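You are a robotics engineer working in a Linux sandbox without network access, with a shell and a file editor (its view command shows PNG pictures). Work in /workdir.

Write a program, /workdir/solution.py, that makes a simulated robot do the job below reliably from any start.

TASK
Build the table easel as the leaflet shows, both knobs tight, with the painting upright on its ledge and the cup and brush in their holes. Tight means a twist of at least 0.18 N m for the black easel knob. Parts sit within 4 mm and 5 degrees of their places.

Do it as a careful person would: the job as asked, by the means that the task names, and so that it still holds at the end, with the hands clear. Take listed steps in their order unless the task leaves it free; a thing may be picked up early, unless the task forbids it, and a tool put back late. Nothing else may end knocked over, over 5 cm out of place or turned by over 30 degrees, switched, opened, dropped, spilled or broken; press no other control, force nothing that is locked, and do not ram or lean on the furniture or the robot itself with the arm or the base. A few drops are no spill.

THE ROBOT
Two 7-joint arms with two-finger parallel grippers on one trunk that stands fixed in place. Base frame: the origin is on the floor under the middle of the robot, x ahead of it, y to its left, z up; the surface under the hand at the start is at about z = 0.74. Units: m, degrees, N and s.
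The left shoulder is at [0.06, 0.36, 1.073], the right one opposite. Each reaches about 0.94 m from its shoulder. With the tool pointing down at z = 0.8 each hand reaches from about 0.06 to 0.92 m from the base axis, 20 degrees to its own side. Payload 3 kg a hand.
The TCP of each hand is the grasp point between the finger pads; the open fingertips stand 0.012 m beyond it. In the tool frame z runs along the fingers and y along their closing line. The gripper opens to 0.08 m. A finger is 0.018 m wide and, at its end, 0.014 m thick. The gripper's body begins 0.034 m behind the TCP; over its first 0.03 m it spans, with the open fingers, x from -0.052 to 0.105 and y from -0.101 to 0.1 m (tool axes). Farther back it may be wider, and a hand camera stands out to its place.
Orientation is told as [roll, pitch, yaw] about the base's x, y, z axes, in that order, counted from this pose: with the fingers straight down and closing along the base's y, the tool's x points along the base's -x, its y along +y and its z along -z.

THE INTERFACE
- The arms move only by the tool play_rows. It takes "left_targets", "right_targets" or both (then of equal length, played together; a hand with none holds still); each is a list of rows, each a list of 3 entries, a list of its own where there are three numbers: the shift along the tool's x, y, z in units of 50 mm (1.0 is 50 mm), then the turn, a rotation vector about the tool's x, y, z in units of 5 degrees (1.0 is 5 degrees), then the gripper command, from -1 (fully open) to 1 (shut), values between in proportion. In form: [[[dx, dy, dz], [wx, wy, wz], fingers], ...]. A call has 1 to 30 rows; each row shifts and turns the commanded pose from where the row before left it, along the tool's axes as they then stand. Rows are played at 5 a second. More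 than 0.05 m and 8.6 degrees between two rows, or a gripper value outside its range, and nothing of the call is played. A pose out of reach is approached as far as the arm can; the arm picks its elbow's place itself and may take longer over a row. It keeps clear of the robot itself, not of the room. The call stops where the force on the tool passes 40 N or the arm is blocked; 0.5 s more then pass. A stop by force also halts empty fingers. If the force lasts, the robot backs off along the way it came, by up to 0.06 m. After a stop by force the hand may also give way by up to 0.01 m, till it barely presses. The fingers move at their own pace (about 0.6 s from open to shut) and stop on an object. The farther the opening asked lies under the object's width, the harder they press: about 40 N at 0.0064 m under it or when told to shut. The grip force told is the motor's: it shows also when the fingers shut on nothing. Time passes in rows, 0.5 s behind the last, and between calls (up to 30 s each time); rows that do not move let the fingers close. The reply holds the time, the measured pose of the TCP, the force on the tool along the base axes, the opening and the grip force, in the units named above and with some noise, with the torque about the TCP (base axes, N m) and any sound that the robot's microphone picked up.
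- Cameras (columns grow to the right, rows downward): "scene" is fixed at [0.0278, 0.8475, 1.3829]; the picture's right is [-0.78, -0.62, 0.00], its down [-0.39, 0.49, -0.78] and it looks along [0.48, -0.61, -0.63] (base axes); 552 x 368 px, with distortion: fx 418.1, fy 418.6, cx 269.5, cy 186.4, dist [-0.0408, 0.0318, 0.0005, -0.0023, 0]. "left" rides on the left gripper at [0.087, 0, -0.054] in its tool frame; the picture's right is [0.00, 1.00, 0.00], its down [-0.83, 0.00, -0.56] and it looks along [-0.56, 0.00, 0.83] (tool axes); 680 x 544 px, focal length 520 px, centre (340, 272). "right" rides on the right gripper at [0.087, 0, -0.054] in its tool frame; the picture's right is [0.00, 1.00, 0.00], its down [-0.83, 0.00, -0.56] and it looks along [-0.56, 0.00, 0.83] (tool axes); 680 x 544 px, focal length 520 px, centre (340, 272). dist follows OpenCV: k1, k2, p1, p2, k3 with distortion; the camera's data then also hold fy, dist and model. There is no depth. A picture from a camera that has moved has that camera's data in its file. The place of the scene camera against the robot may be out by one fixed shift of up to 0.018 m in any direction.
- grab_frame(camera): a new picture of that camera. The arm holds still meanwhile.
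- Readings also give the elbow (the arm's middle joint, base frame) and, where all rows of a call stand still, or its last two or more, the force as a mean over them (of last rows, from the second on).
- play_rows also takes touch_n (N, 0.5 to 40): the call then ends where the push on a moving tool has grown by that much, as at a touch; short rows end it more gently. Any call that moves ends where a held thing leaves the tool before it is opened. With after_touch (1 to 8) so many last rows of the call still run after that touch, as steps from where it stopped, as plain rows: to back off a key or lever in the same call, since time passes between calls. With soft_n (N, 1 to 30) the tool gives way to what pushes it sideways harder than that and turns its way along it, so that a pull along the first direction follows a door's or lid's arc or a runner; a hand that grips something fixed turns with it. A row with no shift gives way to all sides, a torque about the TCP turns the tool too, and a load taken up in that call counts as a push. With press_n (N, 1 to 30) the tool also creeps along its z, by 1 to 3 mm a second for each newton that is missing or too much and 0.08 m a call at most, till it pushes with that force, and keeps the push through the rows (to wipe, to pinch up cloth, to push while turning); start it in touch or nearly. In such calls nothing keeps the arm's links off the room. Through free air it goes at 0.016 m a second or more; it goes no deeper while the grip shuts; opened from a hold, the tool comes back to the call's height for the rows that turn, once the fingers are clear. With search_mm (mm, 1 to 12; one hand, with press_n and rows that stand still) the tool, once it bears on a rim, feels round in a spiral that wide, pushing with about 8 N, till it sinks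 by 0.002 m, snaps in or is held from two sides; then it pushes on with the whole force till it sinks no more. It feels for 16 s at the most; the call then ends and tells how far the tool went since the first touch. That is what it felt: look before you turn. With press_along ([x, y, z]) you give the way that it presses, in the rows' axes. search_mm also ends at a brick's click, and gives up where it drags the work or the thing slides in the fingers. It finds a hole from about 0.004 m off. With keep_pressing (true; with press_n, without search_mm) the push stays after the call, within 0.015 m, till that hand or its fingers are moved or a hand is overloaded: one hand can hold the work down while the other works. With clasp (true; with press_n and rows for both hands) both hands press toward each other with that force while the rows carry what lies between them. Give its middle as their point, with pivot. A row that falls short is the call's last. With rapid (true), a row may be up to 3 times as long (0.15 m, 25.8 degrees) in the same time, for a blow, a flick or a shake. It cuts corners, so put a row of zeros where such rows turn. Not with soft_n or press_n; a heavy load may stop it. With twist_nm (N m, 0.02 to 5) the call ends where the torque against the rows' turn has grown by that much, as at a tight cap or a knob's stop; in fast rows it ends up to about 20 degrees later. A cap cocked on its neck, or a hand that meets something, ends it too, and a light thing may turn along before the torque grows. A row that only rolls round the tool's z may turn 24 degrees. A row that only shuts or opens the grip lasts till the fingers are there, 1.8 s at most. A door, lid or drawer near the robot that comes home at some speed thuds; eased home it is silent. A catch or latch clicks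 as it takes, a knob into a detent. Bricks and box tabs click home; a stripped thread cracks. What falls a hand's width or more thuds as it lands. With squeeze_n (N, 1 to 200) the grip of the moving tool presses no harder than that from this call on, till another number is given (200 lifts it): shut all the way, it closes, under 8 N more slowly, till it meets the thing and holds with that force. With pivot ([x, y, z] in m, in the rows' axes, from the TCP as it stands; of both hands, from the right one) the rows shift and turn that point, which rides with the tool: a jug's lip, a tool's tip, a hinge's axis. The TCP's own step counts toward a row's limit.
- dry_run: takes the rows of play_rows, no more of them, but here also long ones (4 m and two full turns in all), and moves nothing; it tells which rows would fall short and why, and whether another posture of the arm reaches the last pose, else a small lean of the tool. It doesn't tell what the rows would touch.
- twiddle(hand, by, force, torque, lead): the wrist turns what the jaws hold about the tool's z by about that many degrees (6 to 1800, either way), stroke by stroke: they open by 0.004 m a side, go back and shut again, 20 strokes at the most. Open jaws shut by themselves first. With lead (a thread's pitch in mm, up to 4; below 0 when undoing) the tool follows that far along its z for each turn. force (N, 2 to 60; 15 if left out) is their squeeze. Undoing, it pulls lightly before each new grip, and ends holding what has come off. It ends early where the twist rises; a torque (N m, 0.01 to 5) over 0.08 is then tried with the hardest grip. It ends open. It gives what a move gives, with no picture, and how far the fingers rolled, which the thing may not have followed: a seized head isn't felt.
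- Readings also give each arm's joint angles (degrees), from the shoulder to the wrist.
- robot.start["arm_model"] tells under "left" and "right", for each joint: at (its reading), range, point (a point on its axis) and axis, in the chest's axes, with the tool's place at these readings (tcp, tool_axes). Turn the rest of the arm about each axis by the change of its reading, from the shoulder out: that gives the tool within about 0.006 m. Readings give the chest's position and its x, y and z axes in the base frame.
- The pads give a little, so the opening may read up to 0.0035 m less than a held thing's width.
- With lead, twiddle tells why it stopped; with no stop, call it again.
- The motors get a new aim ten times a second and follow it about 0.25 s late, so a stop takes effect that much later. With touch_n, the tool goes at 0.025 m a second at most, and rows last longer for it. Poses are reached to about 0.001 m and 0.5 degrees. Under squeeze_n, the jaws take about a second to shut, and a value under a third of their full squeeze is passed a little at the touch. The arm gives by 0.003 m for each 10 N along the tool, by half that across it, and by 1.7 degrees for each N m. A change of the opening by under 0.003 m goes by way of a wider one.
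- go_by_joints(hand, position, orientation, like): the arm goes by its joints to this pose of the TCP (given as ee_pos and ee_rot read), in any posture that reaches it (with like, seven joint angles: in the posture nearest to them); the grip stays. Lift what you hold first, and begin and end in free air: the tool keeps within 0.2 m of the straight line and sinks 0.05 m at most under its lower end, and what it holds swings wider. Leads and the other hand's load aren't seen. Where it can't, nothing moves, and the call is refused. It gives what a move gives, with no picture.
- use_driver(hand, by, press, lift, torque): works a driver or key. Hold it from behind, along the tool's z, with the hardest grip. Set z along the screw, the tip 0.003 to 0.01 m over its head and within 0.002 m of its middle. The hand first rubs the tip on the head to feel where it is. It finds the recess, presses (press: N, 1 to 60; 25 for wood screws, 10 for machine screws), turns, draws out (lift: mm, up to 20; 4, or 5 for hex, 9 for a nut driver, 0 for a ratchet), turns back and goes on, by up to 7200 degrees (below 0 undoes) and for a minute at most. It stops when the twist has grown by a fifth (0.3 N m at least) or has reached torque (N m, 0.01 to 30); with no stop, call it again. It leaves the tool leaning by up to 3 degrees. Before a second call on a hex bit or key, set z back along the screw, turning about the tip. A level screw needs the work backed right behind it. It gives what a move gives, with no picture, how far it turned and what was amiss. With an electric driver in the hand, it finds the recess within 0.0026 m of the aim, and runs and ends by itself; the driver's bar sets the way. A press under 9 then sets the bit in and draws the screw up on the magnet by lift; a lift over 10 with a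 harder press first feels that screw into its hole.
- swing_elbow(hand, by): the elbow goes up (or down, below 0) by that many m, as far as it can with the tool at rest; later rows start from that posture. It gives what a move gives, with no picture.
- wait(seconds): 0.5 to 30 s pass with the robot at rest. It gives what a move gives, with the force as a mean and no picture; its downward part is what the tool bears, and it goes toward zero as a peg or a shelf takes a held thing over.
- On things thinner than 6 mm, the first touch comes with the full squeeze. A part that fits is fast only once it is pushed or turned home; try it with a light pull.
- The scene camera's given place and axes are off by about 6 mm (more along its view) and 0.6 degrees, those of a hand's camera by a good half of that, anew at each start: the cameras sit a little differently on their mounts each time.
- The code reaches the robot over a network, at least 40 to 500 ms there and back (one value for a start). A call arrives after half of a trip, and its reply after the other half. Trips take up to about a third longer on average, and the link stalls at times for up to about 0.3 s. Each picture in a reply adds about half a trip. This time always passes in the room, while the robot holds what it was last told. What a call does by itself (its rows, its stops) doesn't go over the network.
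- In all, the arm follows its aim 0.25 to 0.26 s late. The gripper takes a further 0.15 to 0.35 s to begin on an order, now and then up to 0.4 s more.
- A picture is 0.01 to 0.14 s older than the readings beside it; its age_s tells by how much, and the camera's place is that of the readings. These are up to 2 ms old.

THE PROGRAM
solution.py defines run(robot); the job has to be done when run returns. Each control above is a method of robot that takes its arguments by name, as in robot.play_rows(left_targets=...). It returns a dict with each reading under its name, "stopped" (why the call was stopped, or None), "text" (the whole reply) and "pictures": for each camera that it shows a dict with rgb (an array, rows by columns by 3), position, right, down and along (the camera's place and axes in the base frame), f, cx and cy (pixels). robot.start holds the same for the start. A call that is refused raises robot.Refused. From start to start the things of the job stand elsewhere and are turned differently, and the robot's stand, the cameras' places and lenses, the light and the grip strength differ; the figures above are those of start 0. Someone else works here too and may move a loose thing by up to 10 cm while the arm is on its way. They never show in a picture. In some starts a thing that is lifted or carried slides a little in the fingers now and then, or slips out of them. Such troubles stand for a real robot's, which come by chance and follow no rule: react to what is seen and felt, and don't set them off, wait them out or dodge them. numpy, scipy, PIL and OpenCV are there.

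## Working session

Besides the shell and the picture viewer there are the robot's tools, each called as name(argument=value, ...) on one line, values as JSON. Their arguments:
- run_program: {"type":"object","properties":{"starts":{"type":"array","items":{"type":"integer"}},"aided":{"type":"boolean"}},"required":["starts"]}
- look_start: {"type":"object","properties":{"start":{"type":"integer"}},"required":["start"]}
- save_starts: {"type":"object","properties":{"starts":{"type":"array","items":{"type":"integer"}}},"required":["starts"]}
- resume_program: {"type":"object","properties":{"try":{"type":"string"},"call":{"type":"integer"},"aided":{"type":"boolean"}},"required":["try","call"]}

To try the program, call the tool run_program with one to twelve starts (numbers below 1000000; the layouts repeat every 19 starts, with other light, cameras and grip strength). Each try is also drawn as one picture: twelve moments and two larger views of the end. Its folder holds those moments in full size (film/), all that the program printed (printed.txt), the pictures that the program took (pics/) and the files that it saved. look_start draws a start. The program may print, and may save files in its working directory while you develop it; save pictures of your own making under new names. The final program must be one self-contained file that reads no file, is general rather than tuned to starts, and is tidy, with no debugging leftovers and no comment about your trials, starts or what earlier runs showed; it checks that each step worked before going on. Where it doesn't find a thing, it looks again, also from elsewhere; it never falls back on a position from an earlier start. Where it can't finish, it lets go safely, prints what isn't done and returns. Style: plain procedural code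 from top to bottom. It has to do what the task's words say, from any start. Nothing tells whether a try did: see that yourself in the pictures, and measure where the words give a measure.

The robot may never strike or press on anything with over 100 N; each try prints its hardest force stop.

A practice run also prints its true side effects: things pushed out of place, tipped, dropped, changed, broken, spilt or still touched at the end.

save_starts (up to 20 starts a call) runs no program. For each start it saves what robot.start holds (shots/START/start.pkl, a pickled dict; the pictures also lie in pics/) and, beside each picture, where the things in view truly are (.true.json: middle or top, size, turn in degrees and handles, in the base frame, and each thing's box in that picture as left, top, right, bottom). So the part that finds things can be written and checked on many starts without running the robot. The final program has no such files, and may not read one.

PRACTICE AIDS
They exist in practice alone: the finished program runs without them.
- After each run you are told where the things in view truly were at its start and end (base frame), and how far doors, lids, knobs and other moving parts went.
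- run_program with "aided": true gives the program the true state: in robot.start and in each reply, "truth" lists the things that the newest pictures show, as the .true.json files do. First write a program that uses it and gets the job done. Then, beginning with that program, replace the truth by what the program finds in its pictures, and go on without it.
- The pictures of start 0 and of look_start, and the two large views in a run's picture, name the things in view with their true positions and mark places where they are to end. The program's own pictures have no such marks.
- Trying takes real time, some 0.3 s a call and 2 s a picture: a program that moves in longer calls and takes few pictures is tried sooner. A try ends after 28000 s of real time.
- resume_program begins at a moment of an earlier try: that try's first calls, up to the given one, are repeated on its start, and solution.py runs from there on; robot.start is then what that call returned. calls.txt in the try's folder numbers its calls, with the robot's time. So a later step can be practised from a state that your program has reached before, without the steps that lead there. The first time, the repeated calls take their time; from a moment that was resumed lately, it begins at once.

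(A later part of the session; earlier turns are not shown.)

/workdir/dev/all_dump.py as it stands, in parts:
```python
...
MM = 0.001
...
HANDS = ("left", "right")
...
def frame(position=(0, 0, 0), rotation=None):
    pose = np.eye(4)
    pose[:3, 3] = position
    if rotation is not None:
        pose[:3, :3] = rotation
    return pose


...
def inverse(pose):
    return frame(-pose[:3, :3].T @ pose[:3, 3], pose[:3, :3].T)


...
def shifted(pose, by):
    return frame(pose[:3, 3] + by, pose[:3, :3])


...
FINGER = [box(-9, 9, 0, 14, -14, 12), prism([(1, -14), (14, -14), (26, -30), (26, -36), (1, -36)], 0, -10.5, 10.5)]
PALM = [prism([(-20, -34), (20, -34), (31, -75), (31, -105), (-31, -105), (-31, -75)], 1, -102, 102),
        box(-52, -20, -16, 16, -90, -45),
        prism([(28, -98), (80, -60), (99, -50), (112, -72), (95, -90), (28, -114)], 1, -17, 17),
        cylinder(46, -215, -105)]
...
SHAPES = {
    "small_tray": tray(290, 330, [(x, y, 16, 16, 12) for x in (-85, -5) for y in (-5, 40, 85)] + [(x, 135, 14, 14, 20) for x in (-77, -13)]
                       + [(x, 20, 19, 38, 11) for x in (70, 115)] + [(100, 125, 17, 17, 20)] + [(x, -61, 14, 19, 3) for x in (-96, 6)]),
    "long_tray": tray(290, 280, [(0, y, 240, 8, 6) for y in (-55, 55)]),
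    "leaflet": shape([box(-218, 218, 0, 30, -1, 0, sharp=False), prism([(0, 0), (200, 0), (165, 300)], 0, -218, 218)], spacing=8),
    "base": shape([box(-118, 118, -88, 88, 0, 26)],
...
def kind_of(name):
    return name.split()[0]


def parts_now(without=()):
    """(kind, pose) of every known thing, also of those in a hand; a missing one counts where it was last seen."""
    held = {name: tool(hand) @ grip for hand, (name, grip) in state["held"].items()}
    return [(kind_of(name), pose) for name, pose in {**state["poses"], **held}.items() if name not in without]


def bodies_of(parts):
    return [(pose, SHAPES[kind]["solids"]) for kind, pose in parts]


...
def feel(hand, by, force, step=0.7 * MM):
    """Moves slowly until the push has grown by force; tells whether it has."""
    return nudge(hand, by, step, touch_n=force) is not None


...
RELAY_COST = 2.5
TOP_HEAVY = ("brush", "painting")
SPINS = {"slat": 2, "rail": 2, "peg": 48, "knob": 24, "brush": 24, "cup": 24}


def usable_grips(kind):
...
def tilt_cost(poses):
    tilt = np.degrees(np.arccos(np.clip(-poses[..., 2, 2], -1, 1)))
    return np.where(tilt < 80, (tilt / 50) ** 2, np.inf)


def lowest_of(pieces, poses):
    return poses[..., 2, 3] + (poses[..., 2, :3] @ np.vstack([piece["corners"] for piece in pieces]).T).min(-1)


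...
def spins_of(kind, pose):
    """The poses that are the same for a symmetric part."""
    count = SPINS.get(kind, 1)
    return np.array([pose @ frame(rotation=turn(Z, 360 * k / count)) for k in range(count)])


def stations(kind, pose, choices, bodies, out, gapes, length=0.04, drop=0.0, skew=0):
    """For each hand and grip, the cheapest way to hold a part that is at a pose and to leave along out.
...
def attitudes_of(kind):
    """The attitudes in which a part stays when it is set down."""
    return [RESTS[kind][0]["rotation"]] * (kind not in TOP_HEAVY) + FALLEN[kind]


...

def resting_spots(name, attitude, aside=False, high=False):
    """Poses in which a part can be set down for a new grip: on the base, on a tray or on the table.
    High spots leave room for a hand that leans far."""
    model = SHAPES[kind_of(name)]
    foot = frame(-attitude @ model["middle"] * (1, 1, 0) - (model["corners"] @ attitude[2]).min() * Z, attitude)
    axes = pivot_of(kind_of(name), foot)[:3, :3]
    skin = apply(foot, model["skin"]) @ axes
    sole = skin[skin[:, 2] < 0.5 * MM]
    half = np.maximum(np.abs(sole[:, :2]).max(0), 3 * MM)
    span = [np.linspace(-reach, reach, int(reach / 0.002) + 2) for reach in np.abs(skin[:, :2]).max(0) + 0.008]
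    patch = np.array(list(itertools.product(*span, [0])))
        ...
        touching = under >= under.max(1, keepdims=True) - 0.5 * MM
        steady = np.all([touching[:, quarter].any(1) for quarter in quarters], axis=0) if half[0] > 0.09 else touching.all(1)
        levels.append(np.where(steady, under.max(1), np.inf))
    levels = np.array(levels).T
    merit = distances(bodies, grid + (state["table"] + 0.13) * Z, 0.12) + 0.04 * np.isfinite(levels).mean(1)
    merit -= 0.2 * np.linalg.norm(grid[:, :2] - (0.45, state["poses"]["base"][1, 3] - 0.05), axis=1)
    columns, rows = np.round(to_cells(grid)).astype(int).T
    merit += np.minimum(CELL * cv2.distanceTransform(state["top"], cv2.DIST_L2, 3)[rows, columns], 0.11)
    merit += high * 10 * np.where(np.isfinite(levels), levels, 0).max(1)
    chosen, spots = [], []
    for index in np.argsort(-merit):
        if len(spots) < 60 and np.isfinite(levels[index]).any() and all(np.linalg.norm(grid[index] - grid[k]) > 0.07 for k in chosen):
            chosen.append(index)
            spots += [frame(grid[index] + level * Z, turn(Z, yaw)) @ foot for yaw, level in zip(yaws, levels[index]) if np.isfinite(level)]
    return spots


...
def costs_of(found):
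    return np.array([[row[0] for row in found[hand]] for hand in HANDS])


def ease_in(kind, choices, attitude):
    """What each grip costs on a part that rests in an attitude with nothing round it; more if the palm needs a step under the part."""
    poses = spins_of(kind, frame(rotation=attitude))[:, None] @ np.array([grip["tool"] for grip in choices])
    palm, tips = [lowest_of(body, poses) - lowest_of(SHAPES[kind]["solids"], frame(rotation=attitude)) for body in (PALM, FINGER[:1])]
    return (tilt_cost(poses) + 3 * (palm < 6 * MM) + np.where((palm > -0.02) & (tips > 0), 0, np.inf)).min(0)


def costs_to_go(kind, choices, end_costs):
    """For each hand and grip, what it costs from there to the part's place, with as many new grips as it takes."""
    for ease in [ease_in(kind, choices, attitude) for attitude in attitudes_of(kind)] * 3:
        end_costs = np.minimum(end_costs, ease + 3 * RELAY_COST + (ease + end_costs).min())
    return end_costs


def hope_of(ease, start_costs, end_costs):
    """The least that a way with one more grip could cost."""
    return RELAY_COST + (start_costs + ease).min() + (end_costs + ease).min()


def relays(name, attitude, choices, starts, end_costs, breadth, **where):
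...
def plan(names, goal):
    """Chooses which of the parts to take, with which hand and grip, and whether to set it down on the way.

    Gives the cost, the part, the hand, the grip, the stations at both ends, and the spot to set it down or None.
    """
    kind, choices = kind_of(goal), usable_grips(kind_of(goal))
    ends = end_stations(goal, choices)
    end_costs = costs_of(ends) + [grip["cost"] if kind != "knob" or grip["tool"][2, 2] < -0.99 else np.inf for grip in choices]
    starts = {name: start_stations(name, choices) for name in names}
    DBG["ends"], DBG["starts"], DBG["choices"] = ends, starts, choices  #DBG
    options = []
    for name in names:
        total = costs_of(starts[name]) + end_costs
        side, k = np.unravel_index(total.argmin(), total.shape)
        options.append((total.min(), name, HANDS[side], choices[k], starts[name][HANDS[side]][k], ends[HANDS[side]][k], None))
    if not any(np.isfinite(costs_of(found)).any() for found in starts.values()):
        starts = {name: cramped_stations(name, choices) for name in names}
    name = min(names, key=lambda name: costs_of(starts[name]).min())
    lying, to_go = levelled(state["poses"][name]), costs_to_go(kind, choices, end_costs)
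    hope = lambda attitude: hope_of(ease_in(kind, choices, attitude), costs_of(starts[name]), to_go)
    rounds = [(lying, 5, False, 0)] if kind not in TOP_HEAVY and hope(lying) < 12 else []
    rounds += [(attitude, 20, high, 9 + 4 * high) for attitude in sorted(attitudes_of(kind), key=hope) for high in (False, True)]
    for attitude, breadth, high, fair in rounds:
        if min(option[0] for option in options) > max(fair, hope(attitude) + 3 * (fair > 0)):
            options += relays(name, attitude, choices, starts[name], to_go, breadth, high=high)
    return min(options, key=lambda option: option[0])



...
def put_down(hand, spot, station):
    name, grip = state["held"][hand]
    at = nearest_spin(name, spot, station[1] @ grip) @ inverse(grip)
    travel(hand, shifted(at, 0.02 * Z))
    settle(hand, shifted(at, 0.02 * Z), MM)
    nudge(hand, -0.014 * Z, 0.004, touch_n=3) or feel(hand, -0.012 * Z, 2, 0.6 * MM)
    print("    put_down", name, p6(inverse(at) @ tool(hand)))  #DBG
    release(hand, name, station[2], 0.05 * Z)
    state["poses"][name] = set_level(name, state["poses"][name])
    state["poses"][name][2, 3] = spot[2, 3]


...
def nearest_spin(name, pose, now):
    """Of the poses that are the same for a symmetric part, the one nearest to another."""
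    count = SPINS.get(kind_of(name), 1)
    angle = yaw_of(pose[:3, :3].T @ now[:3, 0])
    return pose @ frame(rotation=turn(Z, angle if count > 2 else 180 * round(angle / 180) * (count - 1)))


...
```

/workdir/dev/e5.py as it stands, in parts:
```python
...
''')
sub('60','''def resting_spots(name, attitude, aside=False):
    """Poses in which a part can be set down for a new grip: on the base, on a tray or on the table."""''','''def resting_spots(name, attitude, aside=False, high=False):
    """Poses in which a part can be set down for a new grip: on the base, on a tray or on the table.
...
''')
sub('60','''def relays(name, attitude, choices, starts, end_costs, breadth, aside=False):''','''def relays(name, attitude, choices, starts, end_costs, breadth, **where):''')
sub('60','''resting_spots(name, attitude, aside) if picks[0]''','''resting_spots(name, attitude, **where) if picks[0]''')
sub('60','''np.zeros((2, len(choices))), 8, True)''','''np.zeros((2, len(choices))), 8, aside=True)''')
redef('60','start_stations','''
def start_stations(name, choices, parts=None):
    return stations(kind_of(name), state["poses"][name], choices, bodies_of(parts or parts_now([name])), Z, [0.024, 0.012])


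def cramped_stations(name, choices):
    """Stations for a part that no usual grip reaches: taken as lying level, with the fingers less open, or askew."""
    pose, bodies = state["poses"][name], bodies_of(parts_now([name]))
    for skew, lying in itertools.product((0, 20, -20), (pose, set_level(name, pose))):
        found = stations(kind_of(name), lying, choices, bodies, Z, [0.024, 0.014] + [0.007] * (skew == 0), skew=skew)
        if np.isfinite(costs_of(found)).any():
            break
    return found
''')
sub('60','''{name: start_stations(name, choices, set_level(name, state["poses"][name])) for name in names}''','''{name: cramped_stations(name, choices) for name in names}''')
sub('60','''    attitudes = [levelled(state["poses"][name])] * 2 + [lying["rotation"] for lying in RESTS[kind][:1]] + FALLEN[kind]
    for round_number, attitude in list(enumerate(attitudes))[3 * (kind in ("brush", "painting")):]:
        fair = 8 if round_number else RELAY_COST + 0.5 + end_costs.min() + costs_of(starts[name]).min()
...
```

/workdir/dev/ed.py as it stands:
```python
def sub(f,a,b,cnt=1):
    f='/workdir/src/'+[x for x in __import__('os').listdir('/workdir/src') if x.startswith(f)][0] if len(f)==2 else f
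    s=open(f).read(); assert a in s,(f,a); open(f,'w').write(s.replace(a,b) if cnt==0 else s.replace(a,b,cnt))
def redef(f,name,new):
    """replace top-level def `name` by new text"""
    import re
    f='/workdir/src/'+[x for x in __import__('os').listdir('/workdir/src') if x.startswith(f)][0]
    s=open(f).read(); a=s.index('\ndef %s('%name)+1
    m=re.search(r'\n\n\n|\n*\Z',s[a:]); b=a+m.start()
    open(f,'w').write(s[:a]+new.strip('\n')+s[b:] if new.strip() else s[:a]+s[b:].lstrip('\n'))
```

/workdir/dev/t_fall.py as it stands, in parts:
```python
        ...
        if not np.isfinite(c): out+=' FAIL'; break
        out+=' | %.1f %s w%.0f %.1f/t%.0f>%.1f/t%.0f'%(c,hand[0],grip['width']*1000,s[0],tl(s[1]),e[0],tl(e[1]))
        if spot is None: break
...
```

```bash
cd /workdir/dev; cat > e7.py <<'E'
from ed import *
sub('60','''def resting_spots(name, attitude, aside=False, high=False):
    """Poses in which a part can be set down for a new grip: on the base, on a tray or on the table.
    High spots leave room for a hand that leans far."""''','''def resting_spots(name, attitude, aside=False):
    """Poses in which a part can be set down for a new grip: on the base, on a tray or on the table."""''')
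sub('60','''    merit += high * 10 * np.where(np.isfinite(levels), levels, 0).max(1)
''','')
redef('60','ease_in','''
def ease_in(kind, choices, attitude):
    """What each grip costs on a part that rests in an attitude on an open table: to set it down so, and to take it up."""
    poses = spins_of(kind, frame(rotation=attitude))[:, None] @ np.array([grip["tool"] for grip in choices])
    palm, tips = [lowest_of(body, poses) - lowest_of(SHAPES[kind]["solids"], frame(rotation=attitude)) for body in (PALM, FINGER[:1])]
    costs = tilt_cost(poses) + 3 * (palm < 6 * MM)
    return [np.where((palm + drop > 6 * MM) & (tips + drop > 0), costs, np.inf).min(0) for drop in (DROPS.get(kind, 0), 0)]
''')
redef('60','costs_to_go','''
def costs_to_go(kind, choices, end_costs):
    """For each hand and grip, what it costs from there to the part's place, with as many new grips as it takes."""
    for down, up in [ease_in(kind, choices, attitude) for attitude in attitudes_of(kind)] * 3:
        end_costs = np.minimum(end_costs, down + 3 * RELAY_COST + (up + end_costs).min())
    return end_costs
''')
redef('60','hope_of','''
def hope_of(ease, start_costs, end_costs):
    """The least that a way with one more grip could cost."""
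    return RELAY_COST + (start_costs + ease[0]).min() + (end_costs + ease[1]).min()
''')
redef('60','relays','''
def relays(name, attitude, choices, starts, end_costs, breadth, aside=False):
    """Ways to set a part down in an attitude, for a new grip, as options of plan."""
    kind, bodies = kind_of(name), bodies_of(parts_now([name]))
    start_costs, ease = costs_of(starts) + [grip["cost"] for grip in choices], ease_in(kind, choices, attitude)
    old, new = [sorted({k for costs in both + row for k in np.argsort(costs)[:breadth] if np.isfinite(costs[k])})
                for both, row in zip((start_costs, end_costs), ease)]
    drop, options = DROPS.get(kind, 0) * (not np.isfinite(start_costs + ease[1]).any()), []
    for spot in resting_spots(name, attitude, aside) if old and new else []:
        down = stations(kind, spot, [choices[k] for k in old], bodies, Z, [0.024], drop=drop)
        total = start_costs[:, old] + costs_of(down)
        if np.isfinite(total).any():
            onward = costs_of(stations(kind, spot, [choices[k] for k in new], bodies, Z, [0.024])) + end_costs[:, new]
            side, k = np.unravel_index(total.argmin(), total.shape)
            hand = HANDS[side]
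            options.append((RELAY_COST + total.min() + onward.min(), name, hand, choices[old[k]], starts[hand][old[k]], down[hand][k], spot))
            if min(option[0] for option in options) < hope_of(ease, start_costs, end_costs) + len(options) / 25 + 0.5:
                break
    return options
''')
sub('60','''    rounds = [(lying, 5, False, 0)] if kind not in TOP_HEAVY and hope(lying) < 12 else []
    rounds += [(attitude, 20, high, 9 + 4 * high) for attitude in sorted(attitudes_of(kind), key=hope) for high in (False, True)]
    for attitude, breadth, high, fair in rounds:
''','''    rounds = [(lying, 5, 0)] if kind not in TOP_HEAVY and hope(lying) < 12 else []
    for attitude, breadth, fair in rounds + [(attitude, 16, 9) for attitude in sorted(attitudes_of(kind), key=hope)]:
''')
sub('60','to_go, breadth, high=high)','to_go, breadth)')
sub('60','''TOP_HEAVY = ("brush", "painting")
''','''TOP_HEAVY = ("brush", "painting")
# How far above the table a part that is being turned over may be let go, where the leaning hand can get no lower.
DROPS = {"brace": 0.024, "knob": 0.024, "cup": 0.012, "peg": 0.024}
''')
sub('80','''    at = nearest_spin(name, spot, station[1] @ grip) @ inverse(grip)
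''','''    at = shifted(nearest_spin(name, spot, station[1] @ grip) @ inverse(grip), station[3] * Z)
''')
sub('80','''feel(hand, -0.012 * Z, 2, 0.6 * MM)''','''feel(hand, -(0.006 if station[3] else 0.012) * Z, 2, 0.6 * MM)''')
E
python3 e7.py; sed -i "s/e\[0\],tl(e\[1\]))/e[0],tl(e[1]))+' d%.0f'%(e[3]*1e3)*int(e[3]>0)/" t_fall.py; export OMP_NUM_THREADS=1 OPENBLAS_NUM_THREADS=1; (timeout 240 python3 t_fall.py 1 0 5 > /tmp/p1.txt 2>&1 &) ; timeout 240 python3 t_fall.py 2 12 16 > /tmp/p2.txt 2>&1; sleep 1; cat /tmp/p1.txt /tmp/p2.txt | cut -c1-190
```

```text
0 brace r 0 [48. 12.]  FAIL 1s
0 brace l 1 [ 47. -24.]  | 17.6 l w45 4.7/t22>6.3/t68 d24 | 3.2 l w10 0.4/t29>2.5/t29 2s
0 slat lo 0 [54. 12.]  FAIL 2s
0 slat hi 0 [47. -5.]  FAIL 2s
0 knob le 1 [48. 23.]  | 18.5 r w27 1.4/t38>1.1/t38 | 9.0 l w27 1.3/t45>3.7/t45 d24 | 0.5 l w27 0.5/t0>0.0/t0 6s
0 knob ri 2 [48. 16.]  | 22.9 r w27 3.2/t30>3.6/t60 d18 | 9.0 l w27 1.3/t45>3.7/t45 d24 | 0.5 r w27 0.1/t0>0.3/t0 6s
0 brush p 0 [73. -7.]  | 10.3 r w8 1.7/t0>1.2/t0 | 3.8 l w8 1.6/t35>1.2/t55 5s
0 cup pla 1 [48. 15.]  | 14.7 l w40 6.5/t47>4.4/t45 d12 | 0.3 r w40 0.2/t20>0.2/t20 3s
0 cup pla 2 [48. 13.]  | 16.7 r w40 2.6/t55>3.2/t35 | 5.1 l w40 2.1/t35>2.0/t55 2s
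0 peg lef 1 [48. 15.]  FAIL 0s
0 rail pl 1 [39. 45.]  | 8.5 l w12 1.3/t30>1.4/t60 | 2.2 r w28 0.8/t45>0.8/t45 1s
0 upright 2 [55. 26.]  FAIL 1s
5 brace r 0 [ 51. -34.]  | 23.5 r w47 1.2/t20>0.9/t20 | 16.9 l w45 3.1/t45>5.9/t45 d24 | 4.5 l w10 0.1/t15>2.9/t15 4s
5 brace l 1 [54.  3.]  | 23.4 r w45 1.1/t0>1.8/t0 | 18.4 l w45 3.1/t45>5.9/t45 d24 | 5.2 l w10 0.0/t0>0.0/t0 | 2.7 r w10 1.3/t55>1.4/t55 6s
5 slat lo 0 [55.  6.]  FAIL 2s
5 slat hi 0 [63.  4.]  | 9.3 l w39 1.8/t20>2.0/t70 | 2.0 r w6 1.6/t64>0.3/t26 3s
5 knob le 1 [ 63. -32.]  FAIL 1s
5 knob ri 2 [ 65. -36.]  | 22.3 r w27 2.1/t30>4.2/t61 d24 | 8.2 l w27 1.2/t45>3.5/t45 d24 | 0.0 l w27 0.0/t0>0.0/t0 7s
5 brush p 0 [ 75. -26.]  | 4.8 r w8 2.6/t35>1.2/t55 0s
5 cup pla 1 [63.  6.]  | 7.3 r w40 0.5/t35>0.5/t35 | 2.9 l w40 1.9/t50>0.9/t40 3s
5 cup pla 2 [72.  4.]  | 15.3 r w40 6.5/t55>2.7/t35 | 2.5 r w40 1.9/t50>0.6/t40 2s
5 peg lef 1 [51.  0.]  FAIL 0s
5 rail pl 1 [60. 29.]  | 8.1 l w12 0.8/t30>1.5/t60 | 2.3 r w28 2.2/t75>0.1/t15 1s
5 upright 2 [39. 61.]  | 2.4 l w20 0.5/t30>1.4/t60 0s
12 brace r 0 [66. 19.]  FAIL 0s
12 brace l 1 [ 41. -30.]  | 13.4 r w45 2.2/t30>3.5/t60 d18 | 4.2 l w10 2.0/t55>2.1/t55 2s
12 slat lo 0 [47.  8.]  | 20.4 r w39 1.8/t20>2.4/t70 | 7.8 r w6 1.3/t58>0.4/t32 | 3.5 l w6 0.2/t20>3.3/t20 d36 9s
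12 slat hi 0 [55.  0.]  FAIL 2s
12 knob le 1 [69.  8.]  | 9.5 l w27 2.1/t30>3.8/t60 d18 | 0.1 l w27 0.1/t0>0.0/t0 3s
12 knob ri 2 [ 71. -20.]  | 22.4 r w27 2.1/t30>4.1/t60 d24 | 10.1 l w27 1.5/t45>5.1/t45 d24 | 0.0 l w27 0.0/t0>0.0/t0 11s
12 brush p 0 [ 70. -14.]  | 4.3 r w8 1.6/t25>1.7/t65 0s
12 cup pla 1 [78. -1.]  | 15.6 l w40 6.9/t47>0.8/t45 | 4.4 r w40 1.9/t35>1.5/t55 3s
12 cup pla 2 [72.  2.]  | 17.9 r w40 1.5/t55>1.4/t35 | 8.4 r w40 0.5/t35>0.5/t35 | 3.9 r w40 1.4/t35>1.5/t55 4s
12 peg lef 1 [42.  9.]  FAIL 0s
12 rail pl 1 [41. 22.]  | 8.6 l w12 1.1/t30>1.7/t60 | 2.4 l w28 1.0/t45>0.8/t45 1s
12 upright 2 [31. 53.]  FAIL 1s
16 brace r 0 [47.  6.]  FAIL 1s
16 brace l 1 [48.  6.]  | 22.9 l w45 1.6/t0>0.9/t0 | 14.4 r w45 1.2/t22>5.7/t68 d24 | 4.0 l w10 1.9/t55>2.1/t55 4s
16 slat lo 0 [46. -7.]  FAIL 2s
16 slat hi 0 [50.  6.]  FAIL 2s
16 knob le 1 [38. 15.]  FAIL 1s
16 knob ri 2 [34. 19.]  | 24.4 l w27 3.5/t45>4.8/t47 d24 | 8.5 l w27 1.3/t45>3.5/t45 d24 | 0.2 l w27 0.2/t0>0.0/t0 8s
16 brush p 0 [57.  5.]  FAIL 1s
16 cup pla 1 [ 69. -13.]  | 9.7 l w40 3.1/t35>0.5/t35 | 2.6 r w40 2.0/t50>0.6/t40 2s
16 cup pla 2 [38.  8.]  | 8.9 r w40 2.3/t55>0.5/t35 | 2.6 r w40 2.0/t50>0.6/t40 3s
16 peg lef 1 [43.  6.]  FAIL 0s
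16 rail pl 1 [37. 27.]  | 16.6 r w12 1.5/t0>0.1/t0 | 7.5 r w12 0.4/t30>1.4/t60 | 2.2 l w28 0.8/t45>0.8/t45 1s
16 upright 2 [45. 31.]  | 9.1 r w20 3.3/t30>0.4/t30 | 2.4 l w20 0.5/t30>1.4/t60 1s
```

```bash
cd /workdir; ls; wc -l src/*.py; cat dev/t_plan.py
```

```text
dev
pics
runs
shots
solution.py
src
src_c6
src_c7
src_c8
start0
   164 src/10_geometry.py
    87 src/15_hand.py
    75 src/20_kit.py
   203 src/30_fit.py
    66 src/32_colour.py
   112 src/35_room.py
   255 src/40_motion.py
   147 src/50_find.py
   371 src/60_plan.py
   249 src/70_see.py
   413 src/80_work.py
   185 src/90_run.py
  2327 total
from lay import *
def tl(P): return np.degrees(np.arccos(np.clip(-P[2,2],-1,1)))
def aside(n):
    c,name,hand,grip,s,e,spot=plan_aside([n])
    if np.isfinite(c): print('  aside',n,hand,'%.1f'%c,p6(P[n])[:2],'->',p6(spot)[:3]); P[n]=spot
    else: print('  aside FAIL',n)
for i in map(int,sys.argv[1:]):
    P=setup(i); t=time.time()
    print('start',i,p6(P['base'])[[0,1,5]].round())
    for _ in range(3):
        push=best_push()
        if push is None: break
        for n in push[3]: aside(n)
        P['base']=shifted(P['base'],push[2]); print('  push',push[0],push[2]*1000,'%.1f'%awkwardness(P['base']),'%.0f s'%(time.time()-t))
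    for n in ['ledge','rail']+small_things():
        if crowded(n): aside(n)
    steps=list(PLACES); steps[:2]=sorted(steps[:2], key=lambda goal: -(state["poses"]["base"] @ PLACES[goal]["pose"])[:2, 3] @ (1, 0.5))
    for goal in steps:
        k=kind_of(goal); out=''; first=0; worst=0
        for leg in range(3):
            names=[n for n in P if kind_of(n)==k and n not in PLACES]
            c,name,hand,grip,s,e,spot=plan(names,goal)
            if not np.isfinite(c): out+=' FAIL ends '+str({h:round(min(r[0] for r in DBG['ends'][h]),1) for h in HANDS})+str([{h:round(min(r[0] for r in st[h]),1) for h in HANDS} for st in DBG['starts'].values()]).replace('np.float64',''); name=names[0]; break
            first=c if leg==0 else first; worst=max(worst,s[0],e[0])
            g=grip['tool']; out+=' | %.1f %s %s@%s w%.0f pick %.1f/t%.0f put %.1f/t%.0f%s'%(c,hand[0],name[-1],(g[:3,3]*1000).round().astype(int),grip['width']*1000,s[0],tl(s[1]),e[0],tl(e[1]),' drop%.0f'%(e[3]*1000) if e[3] else '')
            if spot is None: break
            P[name]=spot; out+=' STAND'*int(k=='upright' and spot[2,2]>0.9)
        del P[name]; P[goal]=P['base']@PLACES[goal]['pose']
        print('  %-9s'%goal[:9],out.replace('np.float64','')) if (len(sys.argv)<3 or 'FAIL' in out or 'STAND' in out or first>6.5 or worst>3.4 or (k=='rail' and first>1)) else 0
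    print('  %.0f s'%(time.time()-t))
```

```bash
cd /workdir; cat src/60_plan.py
```

```text
# ---------------------------------------------------------------- choosing how to hold a part

def grips(points, width, tilts, closing=Y, approach=-Z, cost=0.0):
    """Ways to hold a part: tool poses in its frame, tilted about the closing line, with the camera on either side."""
    found = []
    for point, tilt, side in itertools.product(points, tilts, (1, -1)):
        along = turn(closing, tilt) @ approach
        axes = np.column_stack([np.cross(side * closing, along), side * closing, along])
        found.append({"tool": frame_mm(*point, axes), "width": width * MM, "cost": cost})
    return found


def both_ways(*tilts):
    return sorted({sign * tilt for tilt in tilts for sign in (1, -1)})


def low_grips(point, width, tilts, closing, approach):
    """Ways to hold a part that has fallen over, with the fingers' lowest corners at a point."""
    heights = 12 * np.cos(np.radians(tilts)) + 9 * np.abs(np.sin(np.radians(tilts)))
    return [grip for tilt, height in zip(tilts, heights) for grip in grips([point - height * approach], width, [tilt], closing, approach, 1.0)]


GRIPS = {
    "upright": [grip for closing, width in ((Y, 24), (X, 20)) for sign in (1, -1) for z, tilts in ((178, (35, 42, 50, 60)), (105, (90,)))
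                for out in (0, 4, 8) for grip in grips([z * Z + sign * out * np.cross(closing, Z)], width, sign * np.array(tilts), closing, cost=out / 16)]
    + grips([(0, 0, 190)], 24, [0]) + grips([(0, 0, 190)], 20, [0], X),
    "brace": grips([(0, 14, 24), (0, 20, 19), (0, 26, 17)], 10, both_ways(0, 10, 20, 27, 34, 41, 48, 55, 62), X)
    + grips([(0, 33, 17)], 10, [-24, -29, -34], X, cost=0.2) + grips([(0, 40, 16.5)], 10, [-17, -21, -25], X, cost=0.6)
    + grips([(0, 46, 16)], 10, [-11, -15], X, cost=1.5)
    + [grip for sign in (1, -1) for grip in low_grips((-3.8 * sign, 22.5, 5), 45, -sign * np.array([0, 22, 30, 38, 45]), Y, -sign * X)
       + low_grips((-3.8 * sign, 10, 9.5), 47, [-20, 0, 20], Z, -sign * X)],
    "peg": [grip for tilt, x, z in ((0, 8.7, -12), (10, 9.6, -14.2), (20, 10, -16.6), (28, 9.9, -18.7), (36, 9.5, -20.8), (45, 8.9, -23.1))
            for grip in grips([(x, 0, z)], 14, [tilt], approach=-X, cost=tilt / 60)] + low_grips((-5.8, 0, -6), 14, [-30, -45], Y, -X),
    "ledge": grips([(0, -43, 26.5)], 6, [0], cost=1.0) + grips([(x, -12.5, 18) for x in both_ways(0, 6, 12, 18)], 67, both_ways(0, 15, 25, 32)),
    "slat": grips([(x, 0, z) for x in both_ways(0, 5, 10, 15) for z in (33, 39)], 6, both_ways(0, 12, 20, 26, 32))
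    + [grip for sign in (1, -1) for grip in grips([(sign * x, 0, 36) for x in (50, 57, 64, 71)], 6, sign * np.array([13, 20, 28, 36]), cost=1.0)]
    + [grip for x in both_ways(15, 40, 65) for grip in low_grips((x, -1.8, 19.5), 39, -np.sign(x) * np.array([0, 20, 30, 42]), Z, -Y)]
    + [grip for sign in (1, -1) for x, tilt in ((68, 18), (72, 16), (75, 13.5), (77, 12)) for grip in grips([(sign * x, 0, 38)], 6, [sign * tilt], cost=1.3)],
    "rail": grips([(x, 0, 15) for x in both_ways(0, 20)], 28, both_ways(0, 15)) + grips([(0, 0, 18)], 28, [0], cost=1.0)
    + [grip for sign in (1, -1) for grip in grips([(sign * x, 0, 15.5) for x in (15, 40, 62)], 28, sign * np.array([15, 30, 45]), cost=0.6)]
    + [grip for x in both_ways(30) for grip in low_grips((x, -2, 6), 12, -np.sign(x) * np.array([0, 30, 45]), Z, -Y)],
    "knob": grips([(0, 0, 15)], 27, [0]) + grips([(0, 0, 18)], 27, [0], cost=0.7) + grips([(0, 0, 17)], 27, both_ways(15, 25, 35, 42, 50, 57), cost=1.0)
    + low_grips((-11.3, 0, 17), 27, [-30, -38, -45], Y, -X) + low_grips((-11.3, 0, -2.2), 27, [38, 45, 60], Y, -X)
    + low_grips((-11.3, 0, 8.7), 27, [0], Y, -X) + low_grips((0, 0, 12), 27, [0], Y, Z),
    "painting": grips([(0, 0, 152), (0, 0, 153.5)], 4, [0]) + grips([(0, 0, 154)], 4, both_ways(15), cost=0.3) + grips([(0, 0, 155)], 4, both_ways(28), cost=0.6),
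    "brush": grips([(0, 0, 124)], 8, both_ways(0, 12)) + grips([(0, 0, 100)], 8, both_ways(45, 55), cost=0.5)
    + low_grips((-3, 0, 85), 8, [0, -25, -35, -45], Y, -X) + low_grips((-3, 0, 30), 8, [0, 25], Y, -X) + low_grips((-3, 0, 125), 8, [0, -25], Y, -X),
    "cup": grips([(0, 0, z) for z in (27, 32)], 40, both_ways(0, 10, 20, 30, 40))
    + low_grips((-10, 0, 29), 40, [-35, -45], Y, -X) + low_grips((-10, 0, 5), 40, [35, 45], Y, -X),
}
# Shut fingers with the edge of their tips on a peg's head.
PEG_PUSHES = [grip for tilt in (16, 22, 30, 38, 46, 55) for grip in grips([(-2, 0, -22) - turn(Y, tilt) @ (-12, 0, 9)], 0, [tilt], approach=-X)]
RELAY_COST = 2.5
TOP_HEAVY = ("brush", "painting")
# How far above the table a part that is being turned over may be let go, where the leaning hand can get no lower.
DROPS = {"brace": 0.024, "knob": 0.024, "cup": 0.012, "peg": 0.024}
SPINS = {"slat": 2, "rail": 2, "peg": 48, "knob": 24, "brush": 24, "cup": 24}


def usable_grips(kind):
    """The grips at which the part itself leaves the palm free."""
    skin = SHAPES[kind]["skin"]
    return [grip for grip in GRIPS[kind] if min(depth_in(piece, apply(inverse(grip["tool"]), skin)).min() for piece in PALM) > 3 * MM]


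def tilt_cost(poses):
    tilt = np.degrees(np.arccos(np.clip(-poses[..., 2, 2], -1, 1)))
    return np.where(tilt < 80, (tilt / 50) ** 2, np.inf)


def lowest_of(pieces, poses):
    return poses[..., 2, 3] + (poses[..., 2, :3] @ np.vstack([piece["corners"] for piece in pieces]).T).min(-1)


def room_cost(room):
    return np.where(room > 0.5 * MM, 3 * (1 - np.minimum(room, 0.012) / 0.012) ** 2, np.inf)


def spins_of(kind, pose):
    """The poses that are the same for a symmetric part."""
    count = SPINS.get(kind, 1)
    return np.array([pose @ frame(rotation=turn(Z, 360 * k / count)) for k in range(count)])


def stations(kind, pose, choices, bodies, out, gapes, length=0.04, drop=0.0, skew=0):
    """For each hand and grip, the cheapest way to hold a part that is at a pose and to leave along out.
    With a skew (degrees) the fingers come at it askew, and turn it as they shut.

    Gives rows of (cost, tool pose, opening, height above the pose at which the hand has to stop).
    """
    spins = spins_of(kind, pose)
    levels = np.r_[np.arange(0, drop + MM, 0.006), np.arange(drop + 0.02, length + 0.021, 0.03)]
    stops = np.count_nonzero(levels < drop + MM)
    best = {hand: [(np.inf, None, 0, 0)] * len(choices) for hand in HANDS}
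    owners, tools, costs = [], [], []
    for index, grip in enumerate(choices):
        poses = spins @ grip["tool"]
        poses = poses[np.isfinite(tilt_cost(poses)) & (lowest_of(PALM, poses) + drop > state["table"])]
        poses[:, :3, :3] = turn(Z, skew) @ poses[:, :3, :3]
        if len(poses):
            path = np.repeat(poses[:, None], len(levels), 1)
            path[..., :3, 3] += levels[:, None] * out
            flat = path.reshape(-1, 4, 4)
            widths = [min(grip["width"] + gape, 0.08) for gape in gapes]
            palm = room_cost(palm_room(flat, bodies))
            cost = np.array([palm + room_cost(4 * finger_room(flat, width, bodies, 0.003)) + 0.4 * k for k, width in enumerate(widths)])
            cost = np.maximum.accumulate(cost.reshape(len(widths), len(poses), -1)[..., ::-1], axis=2)[..., ::-1][..., :stops]
            cost = cost + tilt_cost(poses)[:, None] + 60 * levels[:stops] + (levels[:stops] > 0)
            for k in np.nonzero(np.isfinite(cost.min((0, 2))))[0]:
                gape, stop = np.unravel_index(cost[:, k].argmin(), cost[:, k].shape)
                owners.append((index, poses[k], widths[gape], levels[stop]))
                tools.append([path[k, stop], *[shifted(path[k, -1], rise * Z) for rise in (0, 0.09)]])
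                costs.append(cost[gape, k, stop])
    for hand in HANDS if owners else ():
        total = costs + room_cost(arm_room(hand, np.vstack(tools), bodies, spine_parked(other(hand))).reshape(-1, 3).min(1))
        for cost, (index, *how) in zip(total, owners):
            if cost < best[hand][index][0]:
                best[hand][index] = (cost, *how)
    return best


def attitudes_of(kind):
    """The attitudes in which a part stays when it is set down."""
    return [RESTS[kind][0]["rotation"]] * (kind not in TOP_HEAVY) + FALLEN[kind]


def levelled(pose):
    """A part's attitude with its most nearly vertical axis set straight."""
    axis = pose[:3, np.abs(pose[2, :3]).argmax()]
    return align(axis * np.sign(axis[2]), Z) @ pose[:3, :3]


def set_level(name, pose):
    middle = SHAPES[kind_of(name)]["middle"]
    return frame(apply(pose, middle), levelled(pose)) @ frame(-middle)


def ground_heights(name, aside):
    """A map of the heights on which a part could rest; endless where it may not. Aside means well away from the base."""
    heights = np.where(state["top"] > 0, state["table"], np.inf)
    base = state["poses"]["base"]
    for kind, pose in parts_now([name]):
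        for piece in SHAPES[kind]["solids"]:
            corners = apply(pose, piece["corners"])
            covered = outline_mask(to_cells(corners), heights.shape) > 0
            heights[covered] = np.maximum(heights[covered], corners[:, 2].max() if kind == "base" or "tray" in kind else np.inf)
    for x, y, radius in HOLES:
        heights[outline_mask(to_cells(apply(base, np.column_stack([circle(radius, 12) + (x, y), np.zeros(12)]) * MM)), heights.shape) > 0] -= 0.01
    if aside:
        heights[outline_mask(to_cells(apply(base, box(-215, 215, -185, 185, 0, 1)["corners"])), heights.shape) > 0] = np.inf
    return heights


def resting_spots(name, attitude, aside=False):
    """Poses in which a part can be set down for a new grip: on the base, on a tray or on the table."""
    model = SHAPES[kind_of(name)]
    foot = frame(-attitude @ model["middle"] * (1, 1, 0) - (model["corners"] @ attitude[2]).min() * Z, attitude)
    axes = pivot_of(kind_of(name), foot)[:3, :3]
    skin = apply(foot, model["skin"]) @ axes
    sole = skin[skin[:, 2] < 0.5 * MM]
    half = np.maximum(np.abs(sole[:, :2]).max(0), 3 * MM)
    span = [np.linspace(-reach, reach, int(reach / 0.002) + 2) for reach in np.abs(skin[:, :2]).max(0) + 0.008]
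    patch = np.array(list(itertools.product(*span, [0])))
    quarters = [(patch[:, :2] * signs > 0.4 * half).all(1) & (np.abs(patch[:, :2]) <= half + 2 * MM).all(1)
                for signs in itertools.product((-1, 1), repeat=2)]
    grid = np.array([(x, y, 0) for x in np.arange(0.32, 0.78, 0.02) for y in np.arange(-0.35, 0.65, 0.02)])
    heights, bodies = ground_heights(name, aside), bodies_of(parts_now([name]))
    yaws = [0] if SPINS.get(kind_of(name), 1) > 2 and abs(attitude[2, 2]) > 0.9 else range(0, 360, 30)
    levels = []
    for yaw in yaws:
        cells = np.round(to_cells(grid[:, None] + patch @ (turn(Z, yaw) @ axes).T)).astype(int)
        under = heights[cells[..., 1], cells[..., 0]]
        touching = under >= under.max(1, keepdims=True) - 0.5 * MM
        steady = np.all([touching[:, quarter].any(1) for quarter in quarters], axis=0) if half[0] > 0.09 else touching.all(1)
        levels.append(np.where(steady, under.max(1), np.inf))
    levels = np.array(levels).T
    merit = distances(bodies, grid + (state["table"] + 0.13) * Z, 0.12) + 0.04 * np.isfinite(levels).mean(1)
    merit -= 0.2 * np.linalg.norm(grid[:, :2] - (0.45, state["poses"]["base"][1, 3] - 0.05), axis=1)
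    columns, rows = np.round(to_cells(grid)).astype(int).T
    merit += np.minimum(CELL * cv2.distanceTransform(state["top"], cv2.DIST_L2, 3)[rows, columns], 0.11)
    chosen, spots = [], []
    for index in np.argsort(-merit):
        if len(spots) < 60 and np.isfinite(levels[index]).any() and all(np.linalg.norm(grid[index] - grid[k]) > 0.07 for k in chosen):
            chosen.append(index)
            spots += [frame(grid[index] + level * Z, turn(Z, yaw)) @ foot for yaw, level in zip(yaws, levels[index]) if np.isfinite(level)]
    return spots


def end_stations(goal, choices, base=None, parts=None):
    """The stations at a part's place, as things stand or with the base at another pose among other parts."""
    if base is None:
        base, parts = state["poses"]["base"], parts_now([name for name, _ in state["held"].values()])
    place = PLACES[goal]
    return stations(kind_of(goal), base @ place["pose"], choices, bodies_of(parts), -base[:3, :3] @ place["way"], [0.012, 0.007],
                    place["entry"] + 0.02 * (kind_of(goal) == "ledge"), place["drop"])


def grip_now(hand):
    return {"tool": inverse(state["held"][hand][1]), "width": state["bite"][hand] + 0.5 * MM, "cost": 0.0}


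def costs_of(found):
    return np.array([[row[0] for row in found[hand]] for hand in HANDS])


def ease_in(kind, choices, attitude):
    """What each grip costs on a part that rests in an attitude on an open table: to set it down so, and to take it up."""
    poses = spins_of(kind, frame(rotation=attitude))[:, None] @ np.array([grip["tool"] for grip in choices])
    palm, tips = [lowest_of(body, poses) - lowest_of(SHAPES[kind]["solids"], frame(rotation=attitude)) for body in (PALM, FINGER[:1])]
    costs = tilt_cost(poses) + 3 * (palm < 6 * MM)
    return [np.where((palm + drop > 6 * MM) & (tips + drop > 0), costs, np.inf).min(0) for drop in (DROPS.get(kind, 0), 0)]


def costs_to_go(kind, choices, end_costs):
    """For each hand and grip, what it costs from there to the part's place, with as many new grips as it takes."""
    for down, up in [ease_in(kind, choices, attitude) for attitude in attitudes_of(kind)] * 3:
        end_costs = np.minimum(end_costs, down + 3 * RELAY_COST + (up + end_costs).min())
    return end_costs


def hope_of(ease, start_costs, end_costs):
    """The least that a way with one more grip could cost."""
    return RELAY_COST + (start_costs + ease[0]).min() + (end_costs + ease[1]).min()


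def relays(name, attitude, choices, starts, end_costs, breadth, aside=False):
    """Ways to set a part down in an attitude, for a new grip, as options of plan."""
    kind, bodies = kind_of(name), bodies_of(parts_now([name]))
    start_costs, ease = costs_of(starts) + [grip["cost"] for grip in choices], ease_in(kind, choices, attitude)
    old, new = [sorted({k for costs in both + row for k in np.argsort(costs)[:breadth] if np.isfinite(costs[k])})
                for both, row in zip((start_costs, end_costs), ease)]
    drop, options = DROPS.get(kind, 0) * (not np.isfinite(start_costs + ease[1]).any()), []
    for spot in resting_spots(name, attitude, aside) if old and new else []:
        down = stations(kind, spot, [choices[k] for k in old], bodies, Z, [0.024], drop=drop)
        total = start_costs[:, old] + costs_of(down)
        if np.isfinite(total).any():
            onward = costs_of(stations(kind, spot, [choices[k] for k in new], bodies, Z, [0.024])) + end_costs[:, new]
            side, k = np.unravel_index(total.argmin(), total.shape)
            hand = HANDS[side]
            options.append((RELAY_COST + total.min() + onward.min(), name, hand, choices[old[k]], starts[hand][old[k]], down[hand][k], spot))
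            if min(option[0] for option in options) < hope_of(ease, start_costs, end_costs) + len(options) / 25 + 0.5:
                break
    return options


def start_stations(name, choices, parts=None):
    return stations(kind_of(name), state["poses"][name], choices, bodies_of(parts or parts_now([name])), Z, [0.024, 0.012])


def cramped_stations(name, choices):
    """Stations for a part that no usual grip reaches: taken as lying level, with the fingers less open, or askew."""
    pose, bodies = state["poses"][name], bodies_of(parts_now([name]))
    for skew, lying in itertools.product((0, 20, -20), (pose, set_level(name, pose))):
        found = stations(kind_of(name), lying, choices, bodies, Z, [0.024, 0.014] + [0.007] * (skew == 0), skew=skew)
        if np.isfinite(costs_of(found)).any():
            break
    return found


def plan_aside(names):
    """Like plan, for a part that is only to be laid out of the way."""
    name, choices = names[0], usable_grips(kind_of(names[0]))
    options = relays(name, levelled(state["poses"][name]), choices, start_stations(name, choices), np.zeros((2, len(choices))), 8, aside=True)
    return min(options + [(np.inf, name, HANDS[0], None, None, None, None)], key=lambda option: option[0])


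def plan(names, goal):
    """Chooses which of the parts to take, with which hand and grip, and whether to set it down on the way.

    Gives the cost, the part, the hand, the grip, the stations at both ends, and the spot to set it down or None.
    """
    kind, choices = kind_of(goal), usable_grips(kind_of(goal))
    ends = end_stations(goal, choices)
    end_costs = costs_of(ends) + [grip["cost"] if kind != "knob" or grip["tool"][2, 2] < -0.99 else np.inf for grip in choices]
    starts = {name: start_stations(name, choices) for name in names}
    DBG["ends"], DBG["starts"], DBG["choices"] = ends, starts, choices  #DBG
    options = []
    for name in names:
        total = costs_of(starts[name]) + end_costs
        side, k = np.unravel_index(total.argmin(), total.shape)
        options.append((total.min(), name, HANDS[side], choices[k], starts[name][HANDS[side]][k], ends[HANDS[side]][k], None))
    if not any(np.isfinite(costs_of(found)).any() for found in starts.values()):
        starts = {name: cramped_stations(name, choices) for name in names}
    name = min(names, key=lambda name: costs_of(starts[name]).min())
    lying, to_go = levelled(state["poses"][name]), costs_to_go(kind, choices, end_costs)
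    hope = lambda attitude: hope_of(ease_in(kind, choices, attitude), costs_of(starts[name]), to_go)
    rounds = [(lying, 5, 0)] if kind not in TOP_HEAVY and hope(lying) < 12 else []
    for attitude, breadth, fair in rounds + [(attitude, 16, 9) for attitude in sorted(attitudes_of(kind), key=hope)]:
        if min(option[0] for option in options) > max(fair, hope(attitude) + 3 * (fair > 0)):
            options += relays(name, attitude, choices, starts[name], to_go, breadth)
    return min(options, key=lambda option: option[0])



def small_things():
    return [name for name in state["poses"] if kind_of(name) in ("knob", "cup") and name not in state["missing"]]


def built_before(kind, base):
    """The easel on a base, as it stands when the first part of a kind is due."""
    due = itertools.takewhile(lambda goal: kind_of(goal) != kind, PLACES)
    return [("base", base)] + [(kind_of(goal), base @ PLACES[goal]["pose"]) for goal in due]


def crowded(name):
    """Whether the growing easel would make a part much harder to reach than it is now."""
    kind = kind_of(name)
    choices, easel = usable_grips(kind), built_before(kind, state["poses"]["base"])
    left = [part for part in parts_now([name]) if part[0] not in dict(easel)]
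    later = costs_of(start_stations(name, choices, parts=left + easel)).min()
    return later > 2.4 and later > costs_of(start_stations(name, choices)).min() + 1


def awkwardness(base):
    """How awkward the steps close to the table, the braces and the pegs, would be with the base at a pose."""
    parts, total = parts_now(easel_names() + small_things()) + built_before("brace", base), 0.0
    for goal in list(PLACES)[2:6]:
        choices = usable_grips(kind_of(goal))
        cost = (costs_of(end_stations(goal, choices, base, parts)) + [grip["cost"] for grip in choices]).min()
        total += np.clip(cost - 2.5, 0, 10)
        print("%.1f" % cost, end=" ") if DBG.get("verbose") else 0  #DBG
    return total


def pushes():
    """Straight pushes through the base's middle with both fingers on one edge.

    Gives the hand, its pose at the edge, the shift, and the small things that have to make way.
    """
    base, bodies = state["poses"]["base"], bodies_of(parts_now(easel_names() + small_things()))
    riders = bodies_of(parts_named(set(easel_names()) - {"base"}))
    skin, inland = apply(base, SHAPES["base"]["skin"]), cv2.erode(state["top"], np.ones((9, 9), np.uint8))
    near = np.minimum(distances(bodies, skin, 0.01, False) - MM, 0.007)
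    for (side, half), skew in itertools.product(zip((0, 90, 180, 270), (0.118, 0.088) * 2), (0, 10, -10, 19, -19)):
        way, length = base[:3, :3] @ turn(Z, side + skew) @ X, 0.0
        while length < 0.084:
            cells = np.round(to_cells(apply(shifted(base, length * way), SHAPES["base"]["corners"] * 0.8))).astype(int)
            if (distances(bodies, skin + (length + 0.005) * way, 0.01, False) < near).any() or not inland[cells[:, 1], cells[:, 0]].all():
                break
            length += 0.005
        edge = base[:3, 3] - way * (half + 0.009) / np.cos(np.radians(skew)) + 0.026 * Z
        for reach in sorted({min(length, 0.03), min(length, 0.045), min(length, 0.065), length}) if length > 0.014 else ():
            options = []
            for hand, spin in itertools.product(HANDS, (0, 180)):
                start = posed(edge, yaw_of(base[:3, 0]) + side + spin)
                poses = np.array([shifted(start, way * along + Z * rise) for along in (-0.008, reach / 2, reach) for rise in (0, 0.06)])
                room = np.min([finger_room(poses, 0.08, bodies) + 4 * MM, palm_room(poses, bodies + riders),
                               arm_room(hand, poses, bodies + riders, spine_parked(other(hand)))])
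                options.append((room, hand, start))
            room, hand, start = max(options, key=lambda option: option[0])
            swept = np.vstack([points + share * reach * way for points in (skin, apply(shifted(start, -0.008 * way), finger_points(0.08))) for share in (0, 0.5, 1)])
            if room > 6 * MM:
                yield hand, start, reach * way, [name for name in small_things() if distances(bodies_of(parts_named([name])), swept, 0.01, False).min() < 5 * MM]


def best_push():
    """The push that makes the most room round the base for the least effort, or None if none is needed."""
    base, tall = state["poses"]["base"], bodies_of(parts_now(easel_names()))
    behind = apply(base, np.array([(x, 130, 130) for x in (-150, 150)]) * MM)
    effort = lambda push: 20 * max(0, np.linalg.norm(push[2]) - 0.045) + 0.7 * len(push[3])
    least, best = awkwardness(base) - 1.2, None
    options = pushes() if least > 0 else []
    for push in sorted(options, key=lambda push: effort(push) - 30 * distances(tall, behind + push[2], 0.1).sum())[:25]:
        cost = effort(push) + (awkwardness(shifted(base, push[2])) if effort(push) < least else 0)
        if cost < least:
            least, best = cost - 0.3, push
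    return best
```

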